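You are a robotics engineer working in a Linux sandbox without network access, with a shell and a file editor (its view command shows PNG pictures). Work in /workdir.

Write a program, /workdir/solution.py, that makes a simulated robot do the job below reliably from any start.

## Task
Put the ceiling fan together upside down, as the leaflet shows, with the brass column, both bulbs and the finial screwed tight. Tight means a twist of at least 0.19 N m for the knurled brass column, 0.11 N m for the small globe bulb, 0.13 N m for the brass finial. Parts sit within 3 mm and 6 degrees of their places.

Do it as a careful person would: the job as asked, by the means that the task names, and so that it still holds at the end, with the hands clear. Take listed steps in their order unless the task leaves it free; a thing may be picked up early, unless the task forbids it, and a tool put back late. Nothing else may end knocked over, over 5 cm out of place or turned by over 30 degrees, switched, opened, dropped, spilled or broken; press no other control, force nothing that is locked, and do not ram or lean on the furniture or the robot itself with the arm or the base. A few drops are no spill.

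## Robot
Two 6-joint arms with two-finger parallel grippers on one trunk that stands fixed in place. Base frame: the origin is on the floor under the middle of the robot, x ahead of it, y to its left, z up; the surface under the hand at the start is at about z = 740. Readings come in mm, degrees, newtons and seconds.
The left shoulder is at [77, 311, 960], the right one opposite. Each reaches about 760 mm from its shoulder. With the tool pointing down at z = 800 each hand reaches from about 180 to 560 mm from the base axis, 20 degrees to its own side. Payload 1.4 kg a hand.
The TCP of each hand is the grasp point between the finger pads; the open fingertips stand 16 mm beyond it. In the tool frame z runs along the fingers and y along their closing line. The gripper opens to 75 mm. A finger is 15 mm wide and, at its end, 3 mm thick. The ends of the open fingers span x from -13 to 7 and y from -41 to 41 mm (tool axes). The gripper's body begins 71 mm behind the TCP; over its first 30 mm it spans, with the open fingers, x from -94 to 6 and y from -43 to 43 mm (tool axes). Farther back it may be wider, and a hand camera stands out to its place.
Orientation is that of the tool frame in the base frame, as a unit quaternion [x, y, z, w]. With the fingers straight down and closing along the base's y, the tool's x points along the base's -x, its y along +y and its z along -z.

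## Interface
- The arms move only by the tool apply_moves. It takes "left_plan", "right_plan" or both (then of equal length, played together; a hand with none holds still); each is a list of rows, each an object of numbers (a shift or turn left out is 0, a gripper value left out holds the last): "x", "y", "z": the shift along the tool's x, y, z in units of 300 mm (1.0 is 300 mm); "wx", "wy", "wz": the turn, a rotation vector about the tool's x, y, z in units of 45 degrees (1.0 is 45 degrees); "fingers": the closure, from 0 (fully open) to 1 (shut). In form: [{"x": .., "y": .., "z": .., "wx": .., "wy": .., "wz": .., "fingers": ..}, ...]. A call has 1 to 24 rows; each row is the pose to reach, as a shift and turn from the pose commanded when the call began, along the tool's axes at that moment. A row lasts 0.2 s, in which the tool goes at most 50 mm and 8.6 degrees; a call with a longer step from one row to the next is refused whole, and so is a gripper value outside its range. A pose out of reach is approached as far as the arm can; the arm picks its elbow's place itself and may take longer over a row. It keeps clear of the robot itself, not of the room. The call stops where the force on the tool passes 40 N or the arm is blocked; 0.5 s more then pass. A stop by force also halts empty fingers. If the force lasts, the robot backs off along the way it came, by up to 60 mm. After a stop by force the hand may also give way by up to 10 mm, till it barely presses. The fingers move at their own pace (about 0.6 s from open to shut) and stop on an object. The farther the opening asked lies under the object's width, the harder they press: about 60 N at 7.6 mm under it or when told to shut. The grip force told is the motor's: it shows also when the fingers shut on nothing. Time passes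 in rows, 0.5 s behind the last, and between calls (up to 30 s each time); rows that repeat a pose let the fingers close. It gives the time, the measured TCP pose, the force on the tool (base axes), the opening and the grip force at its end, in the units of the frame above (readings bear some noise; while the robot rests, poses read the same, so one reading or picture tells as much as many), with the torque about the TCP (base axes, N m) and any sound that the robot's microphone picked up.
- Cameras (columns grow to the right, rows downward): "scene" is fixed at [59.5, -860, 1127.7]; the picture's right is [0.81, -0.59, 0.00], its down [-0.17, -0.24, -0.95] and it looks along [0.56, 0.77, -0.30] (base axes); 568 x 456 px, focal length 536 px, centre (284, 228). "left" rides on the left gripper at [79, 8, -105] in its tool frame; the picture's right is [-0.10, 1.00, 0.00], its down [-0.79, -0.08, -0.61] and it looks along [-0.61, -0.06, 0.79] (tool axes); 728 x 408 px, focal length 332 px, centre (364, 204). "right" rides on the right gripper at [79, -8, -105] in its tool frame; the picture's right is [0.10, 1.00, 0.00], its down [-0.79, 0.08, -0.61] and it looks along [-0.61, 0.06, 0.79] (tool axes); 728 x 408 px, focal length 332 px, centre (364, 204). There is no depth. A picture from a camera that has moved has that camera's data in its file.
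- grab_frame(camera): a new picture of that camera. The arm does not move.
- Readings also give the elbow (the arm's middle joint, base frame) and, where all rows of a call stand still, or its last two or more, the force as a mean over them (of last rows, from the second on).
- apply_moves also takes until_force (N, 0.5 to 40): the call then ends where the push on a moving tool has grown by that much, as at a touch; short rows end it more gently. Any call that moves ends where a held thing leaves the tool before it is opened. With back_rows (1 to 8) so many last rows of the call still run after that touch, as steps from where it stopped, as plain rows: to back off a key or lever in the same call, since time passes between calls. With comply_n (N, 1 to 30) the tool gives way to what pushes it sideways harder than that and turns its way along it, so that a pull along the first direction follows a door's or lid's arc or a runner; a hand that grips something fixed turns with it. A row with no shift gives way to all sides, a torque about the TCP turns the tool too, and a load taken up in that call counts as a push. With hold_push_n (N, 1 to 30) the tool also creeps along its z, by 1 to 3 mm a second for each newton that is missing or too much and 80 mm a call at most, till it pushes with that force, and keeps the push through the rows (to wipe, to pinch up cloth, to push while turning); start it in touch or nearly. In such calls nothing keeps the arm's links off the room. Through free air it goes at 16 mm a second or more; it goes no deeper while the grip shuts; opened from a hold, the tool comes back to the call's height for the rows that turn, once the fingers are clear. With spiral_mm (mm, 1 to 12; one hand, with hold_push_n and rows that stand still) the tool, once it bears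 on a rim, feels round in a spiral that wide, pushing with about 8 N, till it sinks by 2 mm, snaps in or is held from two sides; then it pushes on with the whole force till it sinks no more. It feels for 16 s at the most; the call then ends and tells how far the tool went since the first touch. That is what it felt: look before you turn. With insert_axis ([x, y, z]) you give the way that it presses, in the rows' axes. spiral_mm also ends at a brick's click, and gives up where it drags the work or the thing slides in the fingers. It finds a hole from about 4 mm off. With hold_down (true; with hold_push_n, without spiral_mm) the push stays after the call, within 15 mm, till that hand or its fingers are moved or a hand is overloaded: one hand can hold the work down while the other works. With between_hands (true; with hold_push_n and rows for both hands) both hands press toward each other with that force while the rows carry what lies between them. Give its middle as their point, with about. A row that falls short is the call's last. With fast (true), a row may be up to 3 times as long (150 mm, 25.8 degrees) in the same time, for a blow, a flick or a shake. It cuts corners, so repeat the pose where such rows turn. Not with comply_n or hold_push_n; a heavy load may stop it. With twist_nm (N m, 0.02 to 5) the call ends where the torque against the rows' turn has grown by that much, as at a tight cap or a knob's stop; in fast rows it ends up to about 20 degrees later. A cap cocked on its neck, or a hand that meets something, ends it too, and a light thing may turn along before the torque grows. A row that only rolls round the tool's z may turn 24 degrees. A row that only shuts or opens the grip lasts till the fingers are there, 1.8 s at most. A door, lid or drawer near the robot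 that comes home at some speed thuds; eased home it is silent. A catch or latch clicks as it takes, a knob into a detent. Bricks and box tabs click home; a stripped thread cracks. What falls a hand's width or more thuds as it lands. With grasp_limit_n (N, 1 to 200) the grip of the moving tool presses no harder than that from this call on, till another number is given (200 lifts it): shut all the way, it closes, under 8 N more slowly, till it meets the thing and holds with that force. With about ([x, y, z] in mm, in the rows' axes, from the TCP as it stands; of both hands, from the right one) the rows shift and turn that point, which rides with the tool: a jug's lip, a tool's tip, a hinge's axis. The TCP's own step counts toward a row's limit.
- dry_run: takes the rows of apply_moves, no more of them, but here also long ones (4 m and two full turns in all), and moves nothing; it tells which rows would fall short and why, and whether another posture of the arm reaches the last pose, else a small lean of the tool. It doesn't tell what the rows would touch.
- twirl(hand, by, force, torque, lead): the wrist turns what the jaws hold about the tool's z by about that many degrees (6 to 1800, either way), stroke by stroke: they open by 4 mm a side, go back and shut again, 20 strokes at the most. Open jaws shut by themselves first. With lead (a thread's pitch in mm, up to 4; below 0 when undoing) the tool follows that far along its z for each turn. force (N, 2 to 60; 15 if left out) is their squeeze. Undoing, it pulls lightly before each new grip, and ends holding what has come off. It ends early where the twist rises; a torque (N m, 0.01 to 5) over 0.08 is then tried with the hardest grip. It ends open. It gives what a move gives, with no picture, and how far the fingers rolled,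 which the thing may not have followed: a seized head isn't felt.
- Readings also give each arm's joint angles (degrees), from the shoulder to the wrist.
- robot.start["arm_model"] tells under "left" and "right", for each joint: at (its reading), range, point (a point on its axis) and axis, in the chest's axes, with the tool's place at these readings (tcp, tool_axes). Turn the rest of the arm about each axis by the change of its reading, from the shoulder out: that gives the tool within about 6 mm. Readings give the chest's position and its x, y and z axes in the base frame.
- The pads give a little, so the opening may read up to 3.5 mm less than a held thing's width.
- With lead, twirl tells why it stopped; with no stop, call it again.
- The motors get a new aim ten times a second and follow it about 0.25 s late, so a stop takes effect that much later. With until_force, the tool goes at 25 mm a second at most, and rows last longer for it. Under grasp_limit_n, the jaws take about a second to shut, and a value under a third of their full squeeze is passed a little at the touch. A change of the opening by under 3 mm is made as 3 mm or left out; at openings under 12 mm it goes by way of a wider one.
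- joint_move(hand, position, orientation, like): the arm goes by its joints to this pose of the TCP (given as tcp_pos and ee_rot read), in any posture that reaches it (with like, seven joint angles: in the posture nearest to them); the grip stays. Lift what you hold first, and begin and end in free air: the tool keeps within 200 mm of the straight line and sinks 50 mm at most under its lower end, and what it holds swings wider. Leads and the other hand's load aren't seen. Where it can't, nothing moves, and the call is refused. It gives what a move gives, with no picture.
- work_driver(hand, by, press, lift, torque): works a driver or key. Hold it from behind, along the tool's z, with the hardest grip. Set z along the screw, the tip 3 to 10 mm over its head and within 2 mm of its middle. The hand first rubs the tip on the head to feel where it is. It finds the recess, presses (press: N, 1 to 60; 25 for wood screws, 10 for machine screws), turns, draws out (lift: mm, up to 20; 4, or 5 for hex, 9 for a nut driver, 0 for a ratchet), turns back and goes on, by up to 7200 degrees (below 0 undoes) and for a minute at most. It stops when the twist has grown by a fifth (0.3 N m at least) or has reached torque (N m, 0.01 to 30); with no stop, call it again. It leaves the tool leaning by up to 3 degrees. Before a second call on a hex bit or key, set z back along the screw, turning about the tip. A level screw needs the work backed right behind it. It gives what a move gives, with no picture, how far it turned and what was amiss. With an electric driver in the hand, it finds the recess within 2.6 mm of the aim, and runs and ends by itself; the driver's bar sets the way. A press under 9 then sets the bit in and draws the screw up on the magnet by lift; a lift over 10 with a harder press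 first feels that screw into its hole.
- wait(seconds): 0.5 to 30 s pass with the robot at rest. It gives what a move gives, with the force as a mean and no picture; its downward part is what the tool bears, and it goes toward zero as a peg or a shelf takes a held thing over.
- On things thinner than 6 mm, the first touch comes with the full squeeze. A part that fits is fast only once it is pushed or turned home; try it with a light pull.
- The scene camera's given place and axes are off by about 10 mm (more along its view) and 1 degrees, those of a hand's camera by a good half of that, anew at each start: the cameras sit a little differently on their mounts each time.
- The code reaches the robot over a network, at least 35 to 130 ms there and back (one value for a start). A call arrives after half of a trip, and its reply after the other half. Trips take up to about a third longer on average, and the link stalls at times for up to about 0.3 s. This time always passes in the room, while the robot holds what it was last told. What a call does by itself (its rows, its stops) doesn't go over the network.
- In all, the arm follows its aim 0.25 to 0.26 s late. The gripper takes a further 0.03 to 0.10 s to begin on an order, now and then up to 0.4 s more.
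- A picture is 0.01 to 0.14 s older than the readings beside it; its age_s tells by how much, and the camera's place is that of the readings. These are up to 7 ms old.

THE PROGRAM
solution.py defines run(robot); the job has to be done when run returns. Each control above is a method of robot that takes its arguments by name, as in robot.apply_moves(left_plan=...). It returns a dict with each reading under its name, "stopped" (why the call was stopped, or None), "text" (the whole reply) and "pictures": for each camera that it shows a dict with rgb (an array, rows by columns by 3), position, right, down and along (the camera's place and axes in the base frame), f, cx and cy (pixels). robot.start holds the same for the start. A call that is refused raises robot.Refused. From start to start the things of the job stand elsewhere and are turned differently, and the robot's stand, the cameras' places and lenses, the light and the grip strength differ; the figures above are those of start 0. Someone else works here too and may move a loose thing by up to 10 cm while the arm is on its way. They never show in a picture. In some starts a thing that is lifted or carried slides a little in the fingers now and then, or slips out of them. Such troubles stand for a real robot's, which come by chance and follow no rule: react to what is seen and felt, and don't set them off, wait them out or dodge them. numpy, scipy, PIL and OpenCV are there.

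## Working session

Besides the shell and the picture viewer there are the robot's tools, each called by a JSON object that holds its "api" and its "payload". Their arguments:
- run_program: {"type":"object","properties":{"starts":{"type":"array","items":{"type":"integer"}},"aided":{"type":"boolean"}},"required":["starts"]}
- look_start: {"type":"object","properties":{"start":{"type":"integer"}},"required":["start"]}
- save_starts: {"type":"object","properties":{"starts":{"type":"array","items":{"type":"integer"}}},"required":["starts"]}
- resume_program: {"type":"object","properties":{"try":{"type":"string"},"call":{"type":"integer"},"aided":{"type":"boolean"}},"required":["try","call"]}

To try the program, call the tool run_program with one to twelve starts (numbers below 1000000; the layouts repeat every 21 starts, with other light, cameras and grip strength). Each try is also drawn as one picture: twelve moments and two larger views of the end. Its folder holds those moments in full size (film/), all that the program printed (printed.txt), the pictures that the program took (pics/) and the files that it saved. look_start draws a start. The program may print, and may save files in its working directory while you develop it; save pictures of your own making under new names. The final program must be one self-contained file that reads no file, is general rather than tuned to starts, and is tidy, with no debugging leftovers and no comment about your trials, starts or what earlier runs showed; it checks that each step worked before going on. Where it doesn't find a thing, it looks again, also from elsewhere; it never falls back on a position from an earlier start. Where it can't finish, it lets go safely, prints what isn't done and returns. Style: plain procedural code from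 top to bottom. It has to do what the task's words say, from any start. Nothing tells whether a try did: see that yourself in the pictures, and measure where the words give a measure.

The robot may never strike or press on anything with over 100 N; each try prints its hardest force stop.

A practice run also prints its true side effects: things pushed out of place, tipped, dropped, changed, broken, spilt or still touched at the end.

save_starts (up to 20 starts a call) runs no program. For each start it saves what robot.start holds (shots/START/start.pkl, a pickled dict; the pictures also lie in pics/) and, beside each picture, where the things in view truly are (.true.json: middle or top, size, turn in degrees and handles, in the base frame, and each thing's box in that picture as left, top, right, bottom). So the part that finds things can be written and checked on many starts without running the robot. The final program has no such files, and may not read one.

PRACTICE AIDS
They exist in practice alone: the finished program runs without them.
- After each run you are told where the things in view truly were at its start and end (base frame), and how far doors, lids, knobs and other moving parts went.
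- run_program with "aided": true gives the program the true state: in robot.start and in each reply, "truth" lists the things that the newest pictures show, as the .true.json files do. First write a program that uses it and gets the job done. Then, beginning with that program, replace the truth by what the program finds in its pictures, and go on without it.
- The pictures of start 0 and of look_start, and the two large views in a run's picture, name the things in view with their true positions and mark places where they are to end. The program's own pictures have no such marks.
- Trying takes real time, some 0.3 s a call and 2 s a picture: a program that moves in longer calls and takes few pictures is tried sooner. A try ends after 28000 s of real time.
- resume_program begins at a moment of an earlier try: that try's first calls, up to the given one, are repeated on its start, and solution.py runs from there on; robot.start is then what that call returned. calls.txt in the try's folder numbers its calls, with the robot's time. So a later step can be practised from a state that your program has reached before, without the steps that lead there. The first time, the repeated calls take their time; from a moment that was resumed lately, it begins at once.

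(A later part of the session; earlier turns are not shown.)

```bash
cd /workdir; cat src/k_look.py
```

```text
# ---------------------------------------------------------------- looking

def look(hand, *names):
    """Learns from a new picture where the fan and these parts are. Returns the fit of the last one."""
    picture = picture_from(hand)
    return [sight(picture, hand, name) for name in ["motor", "board", *job.done, *names]][-1]


def is_loose(name):
    return name in job.frames and job.frames[name][0] == "board"


def lies_on_its_side(name):
    return is_round(name) and job.frames[name][1][2, 2] < 0.7


def forget(name):
    job.last_seen[name] = apply(pose_of_frame(name), middle_of(name))
    del job.frames[name]


def scan(hand, sought=None):
    """Looks in a new picture for every part, and anew for those that have left their places and for the sought one."""
    picture = picture_from(hand)
    for name in ["motor", "board", *NAMES[1:]]:
        if name not in job.frames:
            hunt(picture, hand, name)
        elif name == sought and is_loose(name):
            seek(picture, hand, name)
        elif name == "board" or job.frames[name][0] not in HANDS:
            seen = sight(picture, hand, name)
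            if is_loose(name) and seen.amount > plain_amount(name):
                if seen.share < 0.25 or seen.share < 0.55 and seen.amount > 35 and lies_on_its_side(name):
                    seek(picture, hand, name)


def turned_about(name, pose):
    """Other poses in which a part may rest with its middle where this pose has it."""
    if not is_round(name):
        return pose @ spin(Z, [-40, -20, 20, 40]) if name == "motor" else []
    turned = np.vstack([spin(Z, list(headings)) @ rest for rest, headings in RESTS[kind_of(name)]])
    return shift(apply(pose - turned, middle_of(name)) * [1, 1, 0]) @ turned


def seek(picture, camera, name):
    """Finds a loose part again, whether or not it has been moved. One that is gone is forgotten."""
    pose, kept = job.frames[name][1], job.cov.copy()
    spread = resting_place(name, pose)[2]
    places = [("board", pose, spread)] + [resting_place(name, other) for other in turned_about(name, pose)]
    seen = try_places(picture, camera, name, places, favour=0.13)
    if name == "motor":
        if sight(picture, camera, name, 0.5).share < 0.5:
            job.frames[name], job.cov = ("board", pose), kept
        return
    if seen.share < 0.65:
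        places = [(*job.frames[name], spread)]
        places += [resting_place(name, other) for other in likely_poses(picture, camera, name)
                   if length(apply(other - pose, middle_of(name))) < 140]
        seen = try_places(picture, camera, name, places, favour=0.13)
    if sight(picture, camera, name, 0.35).share < 0.35 and seen.amount > plain_amount(name):
        job.frames[name] = ("board", pose)
        forget(name)


def park(hand):
    """Takes an arm up beside the body, from where its camera overlooks its side of the board."""
    travel(hand, angles_for(hand, tool_pose(np.array([300, 350, 1020]) * mirror(hand), 0, 10)))


def survey():
    """Looks the board over with both hands."""
    for hand in HANDS:
        for point, yaw, pitch in [((340, 130, 1020), -20, 5), ((500, 230, 1020), -10, 25), ((470, 400, 1000), 10, 20)]:
            travel(hand, angles_for(hand, tool_pose(point * mirror(hand), yaw * mirror(hand)[1], pitch)))
            scan(hand)
        park(hand)
        scan(hand)


def inspect(spot, sought=None):
    """Looks closely, and from above if it can be, at a spot on the table."""
    hand = HANDS[int(spot[1] < 0)]
    park(other_hand(hand))
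    angles = viewpoint(hand, spot + grid(40, 40, 40), lambda eyes: unit(eyes - spot)[:, 2] - length(eyes - spot) / 500,
                       scene_of([sought], other_hand(hand)), distances=(250, 320, 400), pitches=(0, 15, 35, 50, 65))
    if angles is not None:
        travel(hand, angles)
        scan(hand, sought)


def find(name):
    """Looks at one patch of the table after another till a part is found."""
    spots = apply(pose_of_frame("board"), grid(190, 540, 95)) + 12 * Z
    while name not in job.frames and len(spots):
        spot = spots[length(spots - job.last_seen.get(name, SITE)).argmin()]
        spots = spots[length(spots - spot) > 100]
        inspect(spot)
    if name not in job.frames:
        raise Failed("the %s is nowhere to be seen" % name)


def grips(hand, name):
    """Whether the opening is that of the part's width; a bulb may also be held aslant, by globe and neck."""
    return -5 < job.reply[hand + "_opening"] - GRIPS[kind_of(name)].width < (8 if kind_of(name) == "bulb" else 3.5)


def sight_held(picture, camera, name):
    """Learns how a held part sits in the fingers, where it may have slid."""
    hand, hold = job.frames[name]
    loosen(name, [0.3, 0.05, 0.3, 0.1, 0.4, 0.1])
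    kept, seen = job.cov.copy(), fit(picture, camera, name)
    lower_down = shift(-3 * tool_of(hand)[2, :3] * [1, 0, 1]) @ hold
    slid = try_places(picture, camera, name, [(hand, lower_down, [7, 0.7, 7, 2, 7, 2])])
    if slid.share < max(0.4, seen.share + (0.18 if camera == hand else 0.05)) or slid.amount < 0.7 * seen.amount:
        job.frames[name], job.cov = (hand, hold), kept
    return sight(picture, camera, name)


def check_hold(hand, name, camera=None):
    """Makes sure that the hand still holds the part, and looks at the part and the fan."""
    if not grips(hand, name):
        raise Failed("the %s has left the hand" % name)
    camera = camera or hand
    picture = picture_from(camera)
    for part in ["motor", "board", *job.done]:
        sight(picture, camera, part)
    sight_held(picture, camera, name)


def watch(hand, name, pose):
    """Takes a hand to where its camera sees the other one seat a part at this pose, from the side."""
    holder, own = other_hand(hand), SEATS[kind_of(name)]
    mouth = apply(pose, own.tip) + own.entry * Z
    across = unit(pose_of_frame(holder + " camera")[:3, 3] - mouth)
    postures = posture_for(holder, name, seating_stages(name, pose)[:-1])
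    swept = [body for angles in postures for body in arm_scene(holder, angles)]

    def score(eyes):
        rays = unit(eyes - mouth)
        return -length(eyes - mouth) / 300 - np.abs(rays @ across) - np.abs(rays[:, 2] - 0.25)

    angles = viewpoint(hand, mouth + np.vstack([grid(8, 8, 16), 8 * Z, 16 * Z]), score, scene_of(arm=holder),
                       distances=(190, 215, 250, 320, 400), pitches=(20, 35, 50, 65, 80, 95), swept=swept)
    if angles is not None:
        travel(hand, angles)
```

```bash
cd /workdir; cat src/f_track.py src/i_find.py
```

```text
# ---------------------------------------------------------------- keeping track
# One Kalman filter holds the errors of both arms, of the cameras' mounts and of every part's pose.
# Each frame rides on a parent: the world, a hand or another part. Its error is a nudge about its
# middle along the parent's axes. An arm's errors are, per joint, an offset, a flex under load
# and a play that changes as it moves, and then a shift and a tilt of its shoulder.

ARM_MEAN = np.r_[[0, 0.2, 0.25, 0, 0, 0], [0, 0.055, -0.03, 0.45, 1, 0.3], np.zeros(6), [0, 0, -1.5, 0, -0.9]]
PLAY = np.array([0.06, 0.06, 0.08, 0.15, 0.15, 0.15])
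ARM_SPREAD = np.r_[[0.5, 0.6, 0.6, 3, 1.5, 2], [0.01, 0.04, 0.08, 0.3, 0.7, 0.5], PLAY, [8, 6, 6, 0.2, 0.4]]


def reserve(name, spread):
    """Gives a name its share of the filter, with errors that are independent of all others."""
    if name not in job.slots:
        job.slots[name] = slice(len(job.cov), len(job.cov) + len(spread))
        job.cov = np.pad(job.cov, (0, len(spread)))
    slot = job.slots[name]
    job.cov[slot] = job.cov[:, slot] = 0
    job.cov[slot, slot] = np.diag(np.square(spread))


def attach(name, parent, pose, spread):
    """Says where a frame is on its parent, and how far off that may be."""
    job.frames[name] = (parent, pose)
    reserve(name, spread)


def loosen(name, spread):
    """Allows for a frame having moved by about so much."""
    slot = job.slots[name]
    job.cov[slot, slot] += np.diag(np.square(spread))


def middle_of(name):
    return MIDDLES.get(kind_of(name), 0 * Z)


def parts():
    return [name for name in job.frames if kind_of(name) in SHAPES]


def riders(parent):
    return [name for name in parts() if job.frames[name][0] == parent]


def load_torques(hand, poses):
    """The joint torques from the weight of what the hand holds."""
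    torques = 0 * poses[..., :6, 0, 0]
    for name in riders(hand):
        point = apply(poses[..., 6, :, :] @ job.frames[name][1], middle_of(name))
        torques = torques + joint_torques(poses, point, -WEIGHTS[kind_of(name)] * Z)
    return torques


def weight_torques(hand, angles):
    """The joint torques from the weight of the arm and its load."""
    poses = link_poses(hand, angles)
    return (load_torques(hand, poses) + joint_torques(poses, apply(poses[..., 6, :, :], [-35, 0, -120]), -9 * Z)
            + joint_torques(poses, poses[..., 3, :3, 3], -12 * Z) * [1, 1, 1, 0, 0, 0])


def angle_errors(hand, angles):
    offsets, flex, play = job.errors[hand][:18].reshape(3, 6)
    return offsets + flex * weight_torques(hand, angles) + play


def base_error(hand):
    return nudge(np.r_[job.errors[hand][18:], 0], SHOULDERS[hand])


def true_links(hand, angles):
    """Where the links truly are when the joints read these angles."""
    return base_error(hand) @ link_poses(hand, angles + angle_errors(hand, angles))


def angles_for(hand, tool):
    """What the joints have to read for the tool to be truly at this pose."""
    angles = joint_angles(hand, inv(base_error(hand)) @ tool)
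    return angles - angle_errors(hand, angles - job.errors[hand][:6])


def twist_map(pose):
    """Turns a small nudge along a pose's axes and about its origin into one in the base frame."""
    axes = pose[:3, :3]
    return np.block([[axes, np.radians(np.cross(pose[:3, 3], axes.T)).T], [0 * axes, axes]])


def pose_of_frame(name):
    if name in HANDS:
        return true_links(name, job.angles[name])[6]
    if name == "world":
        return np.eye(4)
    if name not in job.frames:
        raise Failed("the %s is not where it was" % name)
    return pose_of_frame(job.frames[name][0]) @ job.frames[name][1]


def rates_of(name):
    """How a frame moves with each error in the filter."""
    if name == "world":
        return np.zeros((6, len(job.cov)))
    if name in HANDS:
        poses, rates = true_links(name, job.angles[name]), rates_of("world")
        twists = np.c_[np.radians(np.cross(poses[:6, :3, 3], joint_axes(poses))), joint_axes(poses)].T
        flexes, base = twists * weight_torques(name, job.angles[name]), twist_map(shift(SHOULDERS[name]))
        rates[:, job.slots[name]] = np.c_[twists, flexes, twists, base[:, :5]]
        return rates
    parent, pose = job.frames[name]
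    rates = rates_of(parent)
    rates[:, job.slots[name]] = twist_map(pose_of_frame(parent) @ shift(apply(pose, middle_of(name))))
    return rates


def correct(errors):
    for hand in HANDS:
        job.errors[hand] = job.errors[hand] + errors[job.slots[hand]]
    for name, (parent, pose) in job.frames.items():
        job.frames[name] = (parent, nudge(errors[job.slots[name]], apply(pose, middle_of(name))) @ pose)


def take_readings(reply):
    """Notes a reply's readings. The finely read TCP sharpens the rounded angles."""
    job.reply = reply
    for hand in HANDS:
        read = np.delete(reply[hand + "_joint angles"], 2) - [0, 0, 0, 0, 90, 0]
        angles = read * ([-1, 1, 1, 1, -1, -1] if hand == "left" else 1)
        poses = link_poses(hand, angles)
        rates = np.radians(np.cross(joint_axes(poses), poses[6, :3, 3] - poses[:6, :3, 3]))
        angles += rates @ np.linalg.solve(rates.T @ rates + np.eye(3), reply[hand + "_tcp_pos"] - poses[6, :3, 3])
        kept = np.exp(-max(0, np.abs(angles - job.angles.get(hand, angles)).max() - 0.2) / 12)
        play = job.slots[hand].start + np.arange(12, 18)
        job.errors[hand][12:18] *= kept
        job.cov[play] *= kept
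        job.cov[:, play] *= kept
        job.cov[play, play] += (1 - kept ** 2) * PLAY ** 2
        job.angles[hand] = angles


def opening_of(hand):
    return int(round(job.reply[hand + "_opening"]))


def bodies_of(hand, opening=None):
    """The shapes that move with an arm, each with the number of its link and its pose on that link."""
    gripper = gripper_shape(opening_of(hand) if opening is None else int(opening))
    return ([(shape, link, np.eye(4)) for link, shape in [*ARM_SHAPES.items(), (6, WRISTS[hand]), (6, gripper)]]
            + [(SHAPES[kind_of(name)], 6, job.frames[name][1]) for name in riders(hand)])


def arm_shapes(hand):
    links = true_links(hand, job.angles[hand])
    return [(shape, links[link] @ pose) for shape, link, pose in bodies_of(hand)[:5]]


def blinds_for(camera, name):
    """What may hide a part from a camera, in the base frame."""
    blinds = [(SHAPES[kind_of(other)], pose_of_frame(other), -0.4) for other in parts() if other != name]
    for hand in HANDS:
        blinds += [(*arm_shapes(hand)[4], 1.0)] if hand == camera else [(*body, 2.0) for body in arm_shapes(hand)]
    return blinds


def view_of(camera, name):
    """A part's shape, its pose and its blinds, in the camera's frame. A hand's name means its fingers."""
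    back = inv(pose_of_frame(camera + " camera"))
    if name in HANDS:
        return finger_outline(name, opening_of(name)), back @ pose_of_frame(name), []
    blinds = [(shape, back @ pose, margin) for shape, pose, margin in blinds_for(camera, name)]
    return SHAPES[kind_of(name)], back @ pose_of_frame(name), blinds


def fit(picture, camera, name):
    """Fits a part to the picture within what is known of its place, and learns nothing yet."""
    shape, pose, blinds = view_of(camera, name)
    middle = apply(pose, middle_of(name))
    rates = inv(twist_map(pose_of_frame(camera + " camera") @ shift(middle)))
    rates = rates @ (rates_of(name) - rates_of(camera + " camera"))
    ray, far = unit(middle), length(middle)
    prior = rates @ job.cov @ rates.T + np.diag([(0.0006 * far) ** 2] * 3 + [0.25 ** 2] * 3)
    prior[:3, :3] += np.outer(ray, ray) * (0.005 * far) ** 2
    six, posterior, amount, share = align(picture, shape, pose, middle, prior, blinds)
    return SimpleNamespace(six=six, gain=job.cov @ rates.T @ inv(prior), narrowed=prior - posterior, amount=amount,
                           share=share, evidence=amount * (share - 0.3) - six @ inv(prior) @ six / 8)


def sight(picture, camera, name, enough=0.4):
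    """Looks for a part about where it should be, and learns from it if it is there."""
    for attempt in range(2):
        seen = fit(picture, camera, name)
        if seen.share < enough:
            break
        correct(seen.gain @ seen.six)
        if attempt or max(length(seen.six[:3]) / 8, length(seen.six[3:]) / 4) < 1:
            job.cov = job.cov - seen.gain @ seen.narrowed @ seen.gain.T
            job.cov = (job.cov + job.cov.T) / 2
            break
    return seen


def try_places(picture, camera, name, places, favour=0.0):
    """Attaches a part at that (parent, pose, spread) which fits the picture best, and returns the fit.

    The first place is favoured by a share of its lines.
    """
    fits = []
    for place in places:
        attach(name, *place)
        fits.append(fit(picture, camera, name))
    best = int(np.argmax([seen.evidence + favour * seen.amount * (seen is fits[0]) for seen in fits]))
    attach(name, *places[best])
    return fits[best]


def begin_tracking(start):
    job.slots, job.frames, job.angles, job.cov = {}, {}, {}, np.zeros((0, 0))
    job.errors = {hand: ARM_MEAN.copy() for hand in HANDS}
    for hand in HANDS:
        reserve(hand, ARM_SPREAD)
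        attach(hand + " camera", hand, nominal_mount(hand), [5, 4, 6, 0.45, 0.45, 0.45])
    attach("board", "world", shift(560, -25, FELT), [45, 45, 0.01, 0.001, 0.001, 2])
    take_readings(start)
    for hand in HANDS:
        sight(prepare(start["pictures"][hand]), hand, hand)


# ---------------------------------------------------------------- finding the parts
# Tints are brightness, red over green and green over blue, as logarithms against the felt's. Each kind of part
# has a spot with the tints that it may show there, and ways to rest, each with the headings to try.

TINTS = dict(felt=(0, 0, 0), shadow=(-0.5, 0.04, 0.03), white=(0.12, -0.07, -0.13), black=(-1.1, -0.06, -0.14),
             red=(-0.5, 0.16, -0.14), amber=(0.1, 0.17, 0.36), brass=(-0.55, 0.26, 1.0))
SPOTS = dict(motor=(130 * Z, "black"), pan=(3 * Z + 28 * X, "white"), cover=(10 * Z - 42 * X, "white"),
             shade=(50 * Z, "amber"), column=(28 * Z, "brass"), paddle=(170 * X, "red white"),
             washer=(6 * Z - 10 * X, "black"), bulb=(38.6 * Z, "white"), finial=(9 * Z, "brass"))
RESTS = dict(motor=[(np.eye(4), range(0, 90, 15))], pan=[(np.eye(4), range(0, 180, 20))],
             cover=[(np.eye(4), [0])], shade=[(np.eye(4), [0])], washer=[(np.eye(4), [0])],
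             column=[(np.eye(4), [0]), (shift(12.05 * Z) @ spin(Y, 90) @ shift(-28 * Z), range(0, 360, 15))],
             bulb=[(shift(16 * Z) @ spin(Y, 74) @ shift(-38.6 * Z), range(0, 360, 20))],
             finial=[(np.eye(4), [0]), (shift(12 * Z) @ spin(Y, 90) @ shift(-9 * Z), range(0, 360, 20)),
                     (shift(12.95 * Z) @ spin(Y, 118) @ shift(-9 * Z), range(0, 360, 20))],
             paddle=[(shift(5 * Z) @ spin(Y, 4) @ spin(X, -11) @ shift(-170 * X), range(0, 360, 5))])
STANDS = [shift(-200.3, y, 24.4) @ spin(Y, 3) for y in (-450, -325, 325, 450)]
NAMES = ["motor", "shade", "pan", "cover", "column", "paddle 1", "paddle 2", "paddle 3", "paddle 4",
         "washer", "finial", "bulb 1", "bulb 2"]


def grid(half_x, half_y, step):
    x, y = np.meshgrid(np.arange(-half_x, half_x + 1, step), np.arange(-half_y, half_y + 1, step))
    return np.c_[x.ravel(), y.ravel(), np.zeros(x.size)]


def tints_at(picture, points, blinds):
    """The tints at these points in the camera's frame, and which of the points are in plain view."""
    pixels = project(picture, points)
    shown = inside(picture, pixels) & (points[:, 2] > 25)
    for shape, pose, margin in blinds:
        shown[shown] = ~hidden(apply(inv(pose), points[shown]), inv(pose)[:3, 3], shape, margin)
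    columns, rows = np.round(pixels * shown[:, None]).astype(int).T
    return np.log(picture["rgb"][rows, columns] + 4) @ [[0.5, 1, 0], [0.5, -1, 1], [0, 0, -1]], shown


def resting_place(name, pose):
    """A part's place on the board. On the felt its height and tilt are known; over the edge or beside it, less so."""
    points = apply(pose, skin_of(SHAPES[kind_of(name)]))
    extent = np.abs(points[points[:, 2] < points[:, 2].min() + 3]).max(0)
    if name == "motor":
        return "board", pose, [40, 40, 0.2, 0.1, 0.1, 9]
    if kind_of(name) == "paddle":
        return "board", pose, [6, 6, 5, 6, 6, 4]
    if extent[0] > 241 or extent[1] > 516:
        return "board", shift(-4 * Z) @ pose, [6, 6, 4, 14, 14, 10]
    tilt = 0.2 if pose[2, 2] > 0.999 else 1.5
    return "board", pose, [6, 6, 0.3, tilt, tilt, 10]


def unclaimed(name, spots):
    """Which spots on the board may be a paddle's own: those of no other one, and at first only on its stand's side."""
    free = (spots[:, 1] * STANDS[int(name[-1]) - 1][1, 3] > 0) | (name in job.last_seen)
    for other, stand in zip(ORDER, STANDS):
        pose = inv(pose_of_frame("board")) @ pose_of_frame(other) if other in job.frames else stand
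        free &= (other == name) | (length((spots - apply(pose, SPOTS["paddle"][0]))[:, :2]) > 50)
    return free


def likely_poses(picture, camera, name):
    """Resting poses on the board at which the picture shows the tint and the lines of a part, the best first."""
    back = inv(pose_of_frame(camera + " camera"))
    board = back @ pose_of_frame("board")
    blinds = [(shape, back @ pose, margin + 3) for shape, pose, margin in blinds_for(camera, name)]
    tints, shown = tints_at(picture, apply(board, grid(230, 500, 20)), blinds)
    if shown.sum() < 10:
        return []
    palette = np.median(tints[shown], 0) + np.array(list(TINTS.values()))
    (spot, own), found = SPOTS[kind_of(name)], []
    for rest, headings in RESTS[kind_of(name)]:
        points = grid(252, 620, 4) - 24 * X + Z * apply(rest, spot)[2]
        seen, height = apply(board, points), inv(board)[2, 3]
        tints, shown = tints_at(picture, seen * height / max(height - points[0, 2], 1), blinds)
        nearest = np.array(list(TINTS))[length((tints[:, None] - palette) * [0.25, 1, 1]).argmin(1)]
        points = points[shown & np.isin(nearest, own.split()) & (length(seen) < 650)]
        points = points[unclaimed(name, points)] if kind_of(name) == "paddle" else points
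        tiles = np.unique(points // 90, axis=0, return_inverse=True)[1].ravel()
        for tile in np.flatnonzero(np.bincount(tiles) > 2):
            for turned in spin(Z, list(headings)) @ rest:
                poses = shift(points[tiles == tile] - apply(turned, spot)) @ turned
                lines = visible_lines(picture, SHAPES[kind_of(name)], board @ poses[len(poses) // 2], [])
                if lines["weights"].sum() > 8:
                    some = {key: values[::1 + len(values) // 50] for key, values in lines.items()}
                    scores = (overlap(picture, some, board @ poses, 2.5) - 0.3) * np.sqrt(lines["weights"].sum())
                    found.append((scores.max(), poses[scores.argmax()]))
    return [pose for _, pose in sorted(found, key=lambda pair: -pair[0])[:10]]


def plain_amount(name):
    """How much of a part's lines has to be in view to tell whether it is there."""
    return 16 if WEIGHTS.get(kind_of(name), 20) < 0.5 else 40


def hunt(picture, camera, name):
    """Searches a picture for a part whose place is not known. A paddle is sought in its stand first.

    A part that was lost over its seat may also be in it.
    """
    if kind_of(name) == "paddle":
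        attach(name, "board", STANDS[int(name[-1]) - 1], [1.5, 1.5, 1, 2, 1.5, 2])
        seen = fit(picture, camera, name)
        if seen.share > 0.4 and seen.amount > 50:
            return sight(picture, camera, name)
        del job.frames[name]
        if seen.amount < 50:
            return seen
    places = [resting_place(name, pose) for pose in likely_poses(picture, camera, name)]
    if name in job.seats and name in job.last_seen:
        carrier, pose = job.seats[name]
        if length((job.last_seen[name] - apply(pose_of_frame(carrier) @ pose, middle_of(name)))[:2]) < 25:
            places.append((carrier, shift(2 * Z) @ pose, SEATS[kind_of(name)].play + [0, 0, 3, 0, 0, 0]))
    if places:
        seen = try_places(picture, camera, name, places)
        if seen.share > 0.42 and seen.amount > plain_amount(name):
            return sight(picture, camera, name)
        del job.frames[name]
        return seen
```

```bash
cd /workdir; cat src/l_hand.py src/z_run.py
```

```text
# ---------------------------------------------------------------- taking and laying down

def rise(hand, way, least):
    """Moves the hand along a way, by at least so much and on till it has room."""
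    angles = angles_for(hand, shift(np.outer(np.arange(10, 141, 10), way)) @ tool_of(hand))
    room = clearance(hand, angles, scene_of(arm=other_hand(hand)), reach=15)
    blocked = (leeway(angles) < -3) | (room < np.maximum.accumulate(room).clip(0, 8) - 3) & (np.maximum.accumulate(room) > 0)
    scores = np.where(np.maximum.accumulate(blocked), -np.inf, room + np.minimum(np.arange(10, 141, 10), least))
    follow(hand, angles[:scores.argmax() + 1], 0.35, free=False)


def leave(hand):
    rise(hand, retreat(tool_of(hand)), 50)


def tool_for(name, grasp):
    return as_gripped(name, pose_of_frame(name)) @ grasp


def approach(hand, name, grasp):
    """Brings the open fingers round a part, by way of a close look at it."""
    park(other_hand(hand))
    aim_at_rest()
    set_fingers(hand, GRIPS[kind_of(name)].opening)
    tool = tool_for(name, grasp)
    way = retreat(tool)
    travel(hand, angles_for(hand, shift(way * LIFTS[-1]) @ tool))
    scan(hand, name)
    if is_loose(name):
        level(name)
        moved_by, turned_by = length(six_of(inv(tool) @ tool_for(name, grasp)).reshape(2, 3))
        able = moved_by < 3 and turned_by < 6 or grasp_comfort(hand, name, pose_of_frame(name), grasp[None])[0]
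        if moved_by > 15 or turned_by > 20 or not able:
            raise Failed("the %s lies otherwise than it seemed" % name)
    for back, pace in [(18, 0.5)] + 3 * [(0, 0.3)]:
        slide(hand, shift(way * back) @ tool_for(name, grasp), pace)
        seen = look(hand, name)
        if is_loose(name) and seen.share < 0.22 and seen.amount > plain_amount(name):
            raise Failed("the %s is not where it was" % name)
        if length((tool_of(hand) - tool_for(name, grasp))[:3, 3]) < 2.2:
            break


def close_on(hand, name, squeeze=None):
    """Shuts the fingers on a part and returns its pose in the hand."""
    own = GRIPS[kind_of(name)]
    set_fingers(hand, 0, squeeze or own.squeeze)
    if not grips(hand, name):
        raise Failed("the fingers did not get the %s" % name)
    hold = inv(tool_of(hand)) @ as_gripped(name, pose_of_frame(name))
    return shift(-apply(hold, own.point) * Y) @ hold


def take(hand, name, grasp):
    """Picks a part up. The grasp counts as missed till it has worked."""
    job.missed.append(tool_for(name, grasp))
    approach(hand, name, grasp)
    if is_loose(name):
        job.taken_from = pose_of_frame(name)
    attach(name, hand, close_on(hand, name), [1.5, 0.7, 1.5, 2, 3, 2])
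    job.missed.pop()
    rise(hand, Z, 40)
    check_hold(hand, name)


def posture_for(hand, name, pose):
    """The angles at which the held part has this pose."""
    return angles_for(hand, pose @ inv(job.frames[name][1]))


def carry(hand, name, pose):
    travel(hand, posture_for(hand, name, pose))
    check_hold(hand, name)


def lay_down(hand, name, pose):
    """Lays the held part on the felt. The fingers stay round it till it has come to rest."""
    own, goal = GRIPS[kind_of(name)], as_gripped(name, pose)
    carry(hand, name, shift(35 * Z) @ goal)
    slide(hand, shift(6 * Z) @ goal @ inv(job.frames[name][1]), 0.25)
    if apply(pose_of_frame(name) - goal, own.point)[2] > 15:
        job.shunned.append(body_of(name, pose))
        raise Failed("something lies where the %s was to go" % name)
    slide(hand, shift(-1.5 * Z) @ goal @ inv(job.frames[name][1]), 0.25, push=-1.5 * Z, free=False)
    laid = shift(apply(pose_of_frame(name) - goal, own.point) * [1, 1, 0]) @ pose
    set_fingers(hand, own.width + 4)
    attach(name, *resting_place(name, inv(pose_of_frame("board")) @ laid))
    pause(1)
    set_fingers(hand, own.opening)
    look(hand, name)
    leave(hand)
    scan(hand, name)


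def plan_move(name):
    """The hand, grasp and new pose with which a loose part is best moved."""
    level(name)
    grasps, merit = moving_grasps(name)
    return best_move(name, HANDS, grasps, [merit * grasp_comfort(hand, name, pose_of_frame(name), grasps) for hand in HANDS])[1:]


def move_aside(name):
    hand, grasp, pose = plan_move(name)
    if hand is None:
        inspect(apply(pose_of_frame(name), middle_of(name)), name)
        raise Failed("the %s is out of reach" % name)
    take(hand, name, grasp)
    lay_down(hand, name, pose)


def miss_of_motor(goal):
    """The shift, and the turn in degrees, that would bring the motor to a pose."""
    now = pose_of_frame("motor")
    return (goal - now)[:2, 3], turn_of(goal @ inv(now))[2]


def drag(hand, hold, pose, effort):
    """Pulls the gripped motor toward a pose and notes where it has got to, also if a jerk has stopped the arm."""
    way, angle = miss_of_motor(pose)
    push = effort * unit(np.r_[way, 0.8 * angle]) * [7.5, 7.5, 0.28]
    with suppress(Failed):
        slide(hand, pose @ inv(hold), 0.35, push=np.r_[push[:2], 8], twist=push[2], free=False)
    with suppress(Failed):
        follow(hand, angles_for(hand, [shift((pose @ inv(hold) - tool_of(hand))[2, 3] * Z) @ tool_of(hand)]), free=False)
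    now = inv(pose_of_frame("board")) @ tool_of(hand) @ hold
    attach("motor", "board", shift(now[:3, 3] * [1, 1, 0]) @ spin(Z, heading(now[:3, 0])), [5, 5, 0.2, 0.1, 0.1, 4])
    look(hand)


def shove(goal):
    """Slides and turns the motor to a pose by its spindle, taking some of its weight."""
    for tries in range(4):
        way, angle = miss_of_motor(goal)
        if length(way) < 12 + 4 * tries and abs(angle) < 5 + 1.5 * tries:
            return
        hand, grasp, pose = best_shove(goal)
        if hand is None:
            break
        approach(hand, "motor", grasp)
        hold = close_on(hand, "motor")
        for effort in (0.9, 1, 1.2, 1.4):
            way, angle = miss_of_motor(pose)
            if length(way) < 9 and abs(angle) < 4 or not grips(hand, "motor"):
                break
            drag(hand, hold, pose, effort)
        set_fingers(hand, GRIPS["motor"].opening)
        loosen("motor", [1.5, 1.5, 0, 0, 0, 1.5])
        leave(hand)
        scan(hand)
    else:
        way, angle = miss_of_motor(goal)
        if length(way) < 25 and abs(angle) < 11:
            return
    raise Failed("the motor can't be brought into place")


# ---------------------------------------------------------------- seating a part

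def seat_pose(name):
    """The part's seat, turned as the part now is, as far as it may be."""
    carrier, pose = job.seats[name]
    pose = pose_of_frame(carrier) @ pose
    turned = heading((inv(pose) @ pose_of_frame(name))[:3, 0])
    return pose @ spin(Z, turned if is_round(name) else turned - wrap(turned, 180))


def offset(name):
    """Where a part's tip is from its place in the seat, and how the part is turned from that."""
    pose, now, tip = seat_pose(name), pose_of_frame(name), SEATS[kind_of(name)].tip
    return np.r_[apply(now, tip) - apply(pose, tip), turn_of(now @ inv(pose))]


def tip_rates(hand, name, angles):
    """How the held part's tip moves with each joint, in mm a degree."""
    links = true_links(hand, angles)
    tip = apply(links[6] @ job.frames[name][1], SEATS[kind_of(name)].tip)
    return np.radians(np.cross(joint_axes(links), tip - links[:6, :3, 3])).T


def look_twice(hand, name):
    """Looks at the held part with the hand's own camera, and then from the side with the other one."""
    look(hand, name)
    check_hold(hand, name, other_hand(hand))


def hover_posture(hand, name):
    """The posture from which the shoulder alone brings the part down into the mouth of its seat."""
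    angles = posture_for(hand, name, shift(SEATS[kind_of(name)].entry * Z) @ seat_pose(name))
    angles[1] += 7 / tip_rates(hand, name, angles)[2, 1]
    return angles


def line_up(hand, name, farther):
    """Brings the part just over the mouth of its seat: first with all joints, then finely with the wrist."""
    own = SEATS[kind_of(name)]
    slide(hand, true_links(hand, hover_posture(hand, name) - [0.3, 0.6, 0.6, 0.7, 0.6, 0.6])[6], 0.3)
    look_twice(hand, name)
    for _ in range(4):
        goal = hover_posture(hand, name)
        settle(hand, goal)
        errors = job.angles[hand] - goal
        miss = tip_rates(hand, name, goal) @ errors
        if length(miss[:2]) < 2.5 and abs(miss[2]) < 3 and np.abs(errors).max() < 0.7:
            break
    look_twice(hand, name)
    for _ in range(10):
        rates = tip_rates(hand, name, job.angles[hand])
        aim = own.entry * Z + farther * unit(-rates[:, 3] * [1, 1, 0])
        trim = np.linalg.solve(rates[:, [1, 3, 4]], aim - offset(name)[:3])[1:]
        misses = (rates[:2, 3:5] - np.outer(rates[:2, 1], rates[2, 3:5]) / rates[2, 1]) * trim
        if length(misses.sum(1)) < own.slack:
            break
        settle(hand, job.angles[hand] + np.r_[0, 0, 0, trim, 0], 3 + np.flatnonzero(length(misses.T) > 0.45 * own.slack))


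def sink(hand, name, depth):
    """Lowers the held part with the shoulder alone."""
    rows = 3 + int(abs(depth) / 6)
    change = np.eye(6)[1] * -depth / tip_rates(hand, name, job.angles[hand])[2, 1]
    drive(hand, job.angles[hand] + np.outer(np.arange(1, rows + 1) / rows, change), free=False)


def rub(hand, name):
    """Rubs a part that rests on the rim of its seat from side to side, so that it finds its way in."""
    rates = tip_rates(hand, name, job.angles[hand])
    out, sweeps = unit(-rates[:, 3] * [1, 1, 0]), np.arange(1, 19) / 3
    way = np.outer(sweeps / 3, out) + np.outer(1.6 * np.arcsin(np.sin(sweeps * np.pi)), np.cross(Z, out)) - 2.5 * Z
    rows = np.tile(job.angles[hand], (len(way), 1))
    rows[:, [1, 3, 4]] += np.linalg.solve(rates[:, [1, 3, 4]], way.T).T
    drive(hand, rows, push=-Z, free=False)


def enter(hand, name, pose):
    """Gets the held part into the mouth of its seat. After misses, it aims a little farther and nearer."""
    own = SEATS[kind_of(name)]
    for farther in (0, 0, 1.5, -1.5, 0, 3, -3):
        line_up(hand, name, farther)
        for _ in range(2):
            sink(hand, name, offset(name)[2] - own.entry + 7)
            if not own.entry - min(own.depth, 5) < offset(name)[2] < own.entry - 2:
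                break
        if offset(name)[2] > own.entry - min(own.depth / 2, 3.5):
            rub(hand, name)
        look_twice(hand, name)
        entered = offset(name)[2] < own.entry - min(own.depth - 2.7, 3.5) and length(offset(name)[:2]) < 2 + 2 * own.slack
        if entered and (kind_of(name) not in THREADS or bites(hand, name)):
            return
        slide(hand, shift((own.entry + 14 - offset(name)[2]) * Z) @ tool_of(hand), 0.3, free=False)
        swing(hand, name, turn_of(pose @ inv(seat_pose(name)))[2])
    raise Failed("the %s won't go in" % name)


def lower(hand, name):
    """Lets an entered part down onto its seat.

    Where it catches, it is pushed harder and in shorter steps, as an arm that lags presses sideways too.
    """
    push = 1
    for _ in range(14):
        height = offset(name)[2]
        goal = shift(max(height - 20 / push ** 1.5, -4) * Z) @ seat_pose(name)
        slide(hand, goal @ inv(job.frames[name][1]), 0.15, push=-push * Z, free=False)
        if not 1 < offset(name)[2] < height - 3:
            look_twice(hand, name)
            if offset(name)[2] < 1.5:
                return
        push = 1 if offset(name)[2] < height - 3 else min(2 * push, 8)
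    raise Failed("the %s won't go down" % name)


def make_sure(hand, name):
    """Looks whether a part is still in its seat."""
    for _ in range(2):
        seen = look(hand, name)
        if seen.share > 0.25 or seen.amount < plain_amount(name):
            return
        loosen(name, SEATS[kind_of(name)].play + [0, 0, 3, 0, 0, 0])
    forget(name)
    raise Failed("the %s has not stayed in its seat" % name)


def let_go(hand, name):
    """Opens the fingers from a part that the fan now bears, and takes the hand away."""
    carrier = job.seats[name][0]
    height = max(offset(name)[2], 0) if kind_of(name) in THREADS else 0
    pose = shift(height * Z) @ inv(pose_of_frame(carrier)) @ seat_pose(name)
    set_fingers(hand, GRIPS[kind_of(name)].width + 12)
    attach(name, carrier, pose, SEATS[kind_of(name)].play)
    look(other_hand(hand), name)
    look(hand, name)
    leave(hand)
    look(other_hand(hand), name)
    make_sure(hand, name)


# ---------------------------------------------------------------- the job
# Far sockets are out of reach, so the motor is turned between the paddles. For each paddle in turn:
# how far the motor has been turned by then, and the bearing of its socket.

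PADDLE_TURNS = {"paddle 2": (0, -84), "paddle 1": (90, -84), "paddle 3": (78, 84), "paddle 4": (114, -150)}
LAST_TURN = 139     # brings both lamps within good reach
PATIENCE = 3600     # seconds after which nothing is tried again


def clear_hands():
    """Lays down what the hands hold, and takes them out of the way."""
    for hand in HANDS:
        for name in riders(hand):
            if not grips(hand, name):
                forget(name)
                continue
            rise(hand, Z, 20)
            pose = best_move(name, [hand], inv(job.frames[name][1])[None], [np.ones(1)])[3]
            lay_down(hand, name, job.taken_from if pose is None else pose)
        if job.reply[hand + "_grasp_force"] > 2:
            set_fingers(hand, min(opening_of(hand) + 12, 75))
        if clearance(hand, job.angles[hand], scene_of()) < 12:
            leave(hand)
    for hand in HANDS:
        park(hand)
        scan(hand)


def persist(step, *arguments):
    """Tries a step again and again, clearing the hands in between, till the same thing has gone wrong too often."""
    troubles = []
    while True:
        try:
            if troubles:
                clear_hands()
            return step(*arguments)
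        except Failed as trouble:
            troubles.append(str(trouble))
            if troubles.count(str(trouble)) > 4 or len(troubles) > 14 or job.reply["t"] > PATIENCE:
                raise
            print("Trying again at %.0f s, as %s." % (job.reply["t"], trouble))


def make_ready(name):
    """Moves a part that is in the fan's way, or that could not be taken once the paddles are on."""
    for _ in range(3):
        find(name)
        level(name)
        in_way = gap_of(name, pose_of_frame(name), swept_by_fan(), 10) < 6
        if not in_way and later_comfort(name, pose_of_frame(name)) >= 0.12:
            return
        hand, grasp, pose = plan_move(name)
        if hand is None or not in_way and later_comfort(name, pose) < 0.12:
            return
        take(hand, name, grasp)
        lay_down(hand, name, pose)


def tidy():
    for name in ORDER[4:]:
        persist(make_ready, name)


def choose_seat(name):
    own, bearing = SEATS[kind_of(name)], heading(pose_of_frame("motor")[:3, 0])
    pose = shift(own.height * Z)
    if name == "pan":
        pose = pose @ spin(Z, -90 * round(bearing / 90))
    if kind_of(name) == "bulb":
        side = np.sign(pose_of_frame("pan")[1, 1]) * (1 if name == "bulb 1" else -1)
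        pose = pose @ shift(side * LAMP_AT * Y)
    job.seats[name] = (own.carrier, pose)


def is_seated(name):
    """Whether a part is down in its seat, or on its thread."""
    return (name in job.frames and job.frames[name][0] == job.seats[name][0]
            and (kind_of(name) in THREADS or offset(name)[2] < 2.3))


def put_in(name):
    """Takes a part, if need be by way of a handier spot, and seats it in the fan."""
    score, hand, grasp = best_fitting_grasp(name)
    if score < 0.02:
        move_aside(name)
        score, hand, grasp = best_fitting_grasp(name)
    if hand is None:
        raise Failed("no hand can bring the %s to its seat" % name)
    take(hand, name, grasp)
    score, pose = best_seat_pose(hand, name, inv(job.frames[name][1]))
    if not score:
        raise Failed("the %s sits badly in the hand" % name)
    carry(hand, name, shift(SEATS[kind_of(name)].above * Z) @ pose)
    watch(other_hand(hand), name, pose)
    check_hold(hand, name, other_hand(hand))
    enter(hand, name, pose)
    if kind_of(name) not in THREADS:
        lower(hand, name)
    let_go(hand, name)
    if not is_seated(name):
        raise Failed("the %s sits too high" % name)


def fit_paddle(name, nominal):
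    find(name)
    if not is_seated(name):
        shove(best_stand(name, nominal))
        put_in(name)


def fit_paddles():
    choose_site()
    bearing = heading(pose_of_frame("motor")[:3, 0])
    first = bearing + wrap(PADDLE_TURNS["paddle 2"][1] - 45 - bearing, 90)
    for name, (turned, bearing) in PADDLE_TURNS.items():
        socket = 45 + 90 * round((bearing - first - turned - 45) / 90)
        job.seats[name] = ("motor", spin(Z, socket) @ shift(SOCKET_AT, 0, SEATS["paddle"].height))
        tidy()
        persist(fit_paddle, name, job.site @ spin(Z, first + turned))
        job.done.append(name)
    tidy()
    persist(shove, job.site @ spin(Z, first + LAST_TURN))


def fit_part(name):
    find(name)
    if not is_seated(name):
        put_in(name)
    if kind_of(name) in THREADS:
        screw_tight(name)


def sort_bulbs():
    """Makes the bulb that lies farther to the left the first, which goes into the left lamp."""
    if pose_of_frame("bulb 1")[1, 3] < pose_of_frame("bulb 2")[1, 3]:
        for table in (job.frames, job.slots):
            table["bulb 1"], table["bulb 2"] = table["bulb 2"], table["bulb 1"]


def begin(robot):
    job.robot, job.done, job.shunned, job.seats, job.last_seen, job.aims = robot, [], [], {}, {}, {}
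    job.more_lead, job.berth, job.missed = {hand: np.zeros((2, 6)) for hand in HANDS}, 0, []
    begin_tracking(robot.start)
    aim_at_rest()


def run(robot):
    begin(robot)
    try:
        persist(survey)
        for name in NAMES:
            persist(find, name)
        sort_bulbs()
        fit_paddles()
        for name in ORDER[4:]:
            choose_seat(name)
            persist(fit_part, name)
            job.done.append(name)
    except Failed as trouble:
        print("Stopped, as %s. Not done: %s." % (trouble, ", ".join(name for name in ORDER if name not in job.done)))
    try:
        persist(clear_hands)
    except Failed as trouble:
        print("The hands are not clear, as %s." % trouble)
```

```bash
cd /workdir; cat dev/b18.py dev/b19.py; cat dev/show.py; cat dev/sub.py; cat dev/build.sh
```

```text
from lib import *
D=pickle.load(open('votes0.pkl','rb'))+pickle.load(open('votes1.pkl','rb'))
import collections
ep=collections.defaultdict(list)
for d in D:
    t=d['truth']
    if t is None or length(np.array(t['centre'])-d['c'])>35: continue
    key=None
    for k in ep:
        if k[0]==d['run'] and k[1]==kind_of(d['name']) and length(np.array(k[2])-t['centre'])<2.5 and abs(wrap(k[3]-t['yaw']))<8: key=k
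    ep[key or (d['run'],kind_of(d['name']),tuple(t['centre']),t['yaw'])].append(d)
H=np.arange(0,360,5)
def curve(d):
    r=d['rows'];r=r[(r[:,1]>60)&(r[:,1]<105)]
    return (r[:,4][None]-(wrap(H[:,None]-r[:,0][None])/12)**2).max(1)
E=[]
for k,v in ep.items():
    tot=sum(curve(d) for d in v);best=H[tot.argmax()];margin=tot.max()-tot[np.abs(wrap(H-best))>50].max()
    E.append(SimpleNamespace(key=k,looks=v,head=best,margin=margin))
if __name__=='__main__':
  for kind in('bulb','finial'):
    good=[e for e in E if e.key[1]==kind and len(e.looks)>=3 and e.margin>4]
    print(kind,len([e for e in E if e.key[1]==kind]),len(good))
    # single look accuracy by amount
    rows=[]
    for e in good:
        for d in e.looks:
            c=curve(d);ok=np.abs(wrap(H-e.head))<25;far=np.abs(wrap(H-e.head))>40
            rows.append((d['rows'][:,2].max(),c[ok].max()-c[far].max(),d['sought'],abs(wrap(d['head']-e.head))>30,d['rows'][np.abs(wrap(d['rows'][:,0]-e.head)).argmin(),3]))
    rows=np.array(rows,float)
    for a,b in((0,18),(18,25),(25,35),(35,50),(50,200)):
        r=rows[(rows[:,0]>=a)&(rows[:,0]<b)]
        if len(r): print('  amount',a,b,'n',len(r),'margin pct',np.percentile(r[:,1],[0,3,10,25,50,75]).round(1),'logged wrong',int(r[:,3].sum()),'true share',np.percentile(r[:,4],[10,50,90]).round(2))
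    for e in good:
        if any(abs(wrap(d['head']-e.head))>30 for d in e.looks): print(e.key[0][-3:],e.head,' '.join('%s%d:%s(%d/%.2f %+.0f)'%('*'*d['sought'],d['n'],'X' if abs(wrap(d['head']-e.head))>30 else 'ok',d['am'],d['sh'],curve(d)[np.abs(wrap(H-e.head))<25].max()-d['ev']) for d in e.looks[:9]))
from b18 import *
def axis(h,t): return np.c_[np.sin(np.radians(t))*np.cos(np.radians(h)),np.sin(np.radians(t))*np.sin(np.radians(h)),np.cos(np.radians(t))]
def sim(prior,hyst,clip,amin,keep):
    w=dict(star=0,plan=0,n=0,all=0);bad=[]
    for e in E:
        if e.margin<4 or len(e.looks)<2: continue
        kind=e.key[1];P=np.vstack([spin(Z,list(h))@r for r,h in RESTS[kind]])[:,:3,2]
        d=e.looks[0];cur=axis(d['head'],d['tilt'])[0];votes=None;true=axis(e.head,74 if kind=='bulb' else 90)[0]
        for d in e.looks:
            before=angle_between(cur,true)>32
            if d['am']>amin:
                ev=d['rows'][:,4];votes=(prior*P@cur if votes is None else votes)+ev
                now=(P@cur).argmax();k=votes.argmax()
                if votes[now]<votes[k]-hyst: cur=axis(*d['rows'][k,:2])[0]
                elif angle_between(axis(*d['rows'][now,:2])[0],cur)<25: cur=axis(*d['rows'][now,:2])[0]
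                votes=(votes-votes.max()).clip(-clip,0)
            wrong=angle_between(cur,true)>32;w['all']+=wrong
            if d['sought']:
                w['n']+=1;w['star']+=wrong;w['plan']+=before and d is not e.looks[0]
                if wrong: bad.append('%s#%d'%(d['run'][-3:],d['n']))
                votes=None if votes is None else votes*keep
    return w,bad
for a in [(0,2,12,16,1),(0,2,12,16,.5),(1,2,12,16,.5),(2,2,12,16,.5),(1,1,12,16,.5),(1,3,12,16,.5),(1,2,6,16,.5),(1,2,20,16,.5),(1,2,12,22,.5),(1,2,12,12,.5),(1,2,12,16,0),(2,1,8,16,1),(2,1,12,16,1)]:
    print(a,*sim(*a))
print('logged',sum(d['sought'] and abs(wrap(d['head']-e.head))>32 for e in E if e.margin>=4 and len(e.looks)>1 for d in e.looks),sum(abs(wrap(d['head']-e.head))>32 for e in E if e.margin>=4 and len(e.looks)>1 for d in e.looks))
"""show.py run look-numbers [scale] [cols] [crop]; a negative number draws no lines"""
from lib import *
import copy
def looks(run):
    f=open('/workdir/runs/%s/looks.pkl'%run,'rb');o={}
    while True:
        try: e=pickle.load(f)
        except Exception: return o
        o[e[0]]=SimpleNamespace(n=e[0],cam=e[1],names=e[2],before=e[3],after=e[4],meta=e[5],truth=e[6],run=run)
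def restore(e,after=False):
    for k,v in e.before.items(): setattr(job,k,copy.deepcopy(v))
    job.cov=job.cov.astype(float);job.berth=getattr(job,"berth",78);job.missed=getattr(job,"missed",[])
    if after: job.frames=dict(e.after['frames']);job.errors=dict(e.after['errors'])
    if len(job.errors['left'])==21:
        for h in HANDS:
            job.errors[h]=np.r_[job.errors[h],0,0];k=job.slots[h].stop;job.cov=np.insert(np.insert(job.cov,[k,k],0,0),[k,k],0,1)
            job.slots={n:slice(s.start+2*(s.start>=k),s.stop+2*(s.stop>=k)) for n,s in job.slots.items()}
    rgb=cv2.imread('/workdir/runs/%s/j/%d.jpg'%(e.run,e.n))[...,::-1];p=prepare(dict(e.meta,rgb=rgb));p['raw']=rgb;return p
if __name__=='__main__':
    L=looks(sys.argv[1]);ims=[];a=sys.argv[3:];s=float(a[0]) if a else .7;crop=eval(a[2]) if len(a)>2 else None
    for n in eval('['+sys.argv[2]+']'):
        e=L[abs(n)];p=restore(e,True);ims.append(draw(p,e.cam,[x for x in e.names if x in job.frames] if n>0 else [],s=s,crop=crop,label='%d %s'%(n,e.cam)))
    mont(ims,int(a[1]) if len(a)>1 else 2,1,rot=False)
def sub(f,a,b,n=1):
    f='/workdir/src/'+f if '/' not in f else f
    s=open(f).read(); assert a in s,(f,a); open(f,'w').write(s.replace(a,b,n))
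def cut(f,start,end,new):
    """replace from start up to (not including) end; end None = file end"""
    f='/workdir/src/'+f if '/' not in f else f
    s=open(f).read(); a=s.index(start); b=len(s) if end is None else s.index(end,a+1); open(f,'w').write(s[:a]+new+s[b:])
def func(f,name,new):
    """replace a top-level function"""
    import re
    f='/workdir/src/'+f if '/' not in f else f
    s=open(f).read(); a=s.index('\ndef '+name+'(')+1; m=re.compile(r'\n\n\n(?=\S)').search(s,a); b=m.start()+1 if m else len(s)
    new=new.strip('\n')
    open(f,'w').write(s[:a]+new+'\n'+s[b:] if new else (s[:a]+s[b+2:] if m else s[:a].rstrip('\n')+'\n'))
# build.sh dev|final
cd /workdir
if [ "$1" = final ]; then cat src/*.py > solution.py; exit; fi
( echo "import os,sys,time,pickle"; echo "os.environ['OMP_NUM_THREADS']=os.environ['OPENBLAS_NUM_THREADS']='1'"; cat src/*.py; echo "cv2.setNumThreads(1)"
  sed -n '/^class Log/,/^        return call/p' dev/util.py; grep '^KIND=' dev/lib.py; grep '^def angle_between' dev/lib.py; cat dev/hooks.py; echo "DEV.budget=${2:-235}*60" ) > solution.py
```

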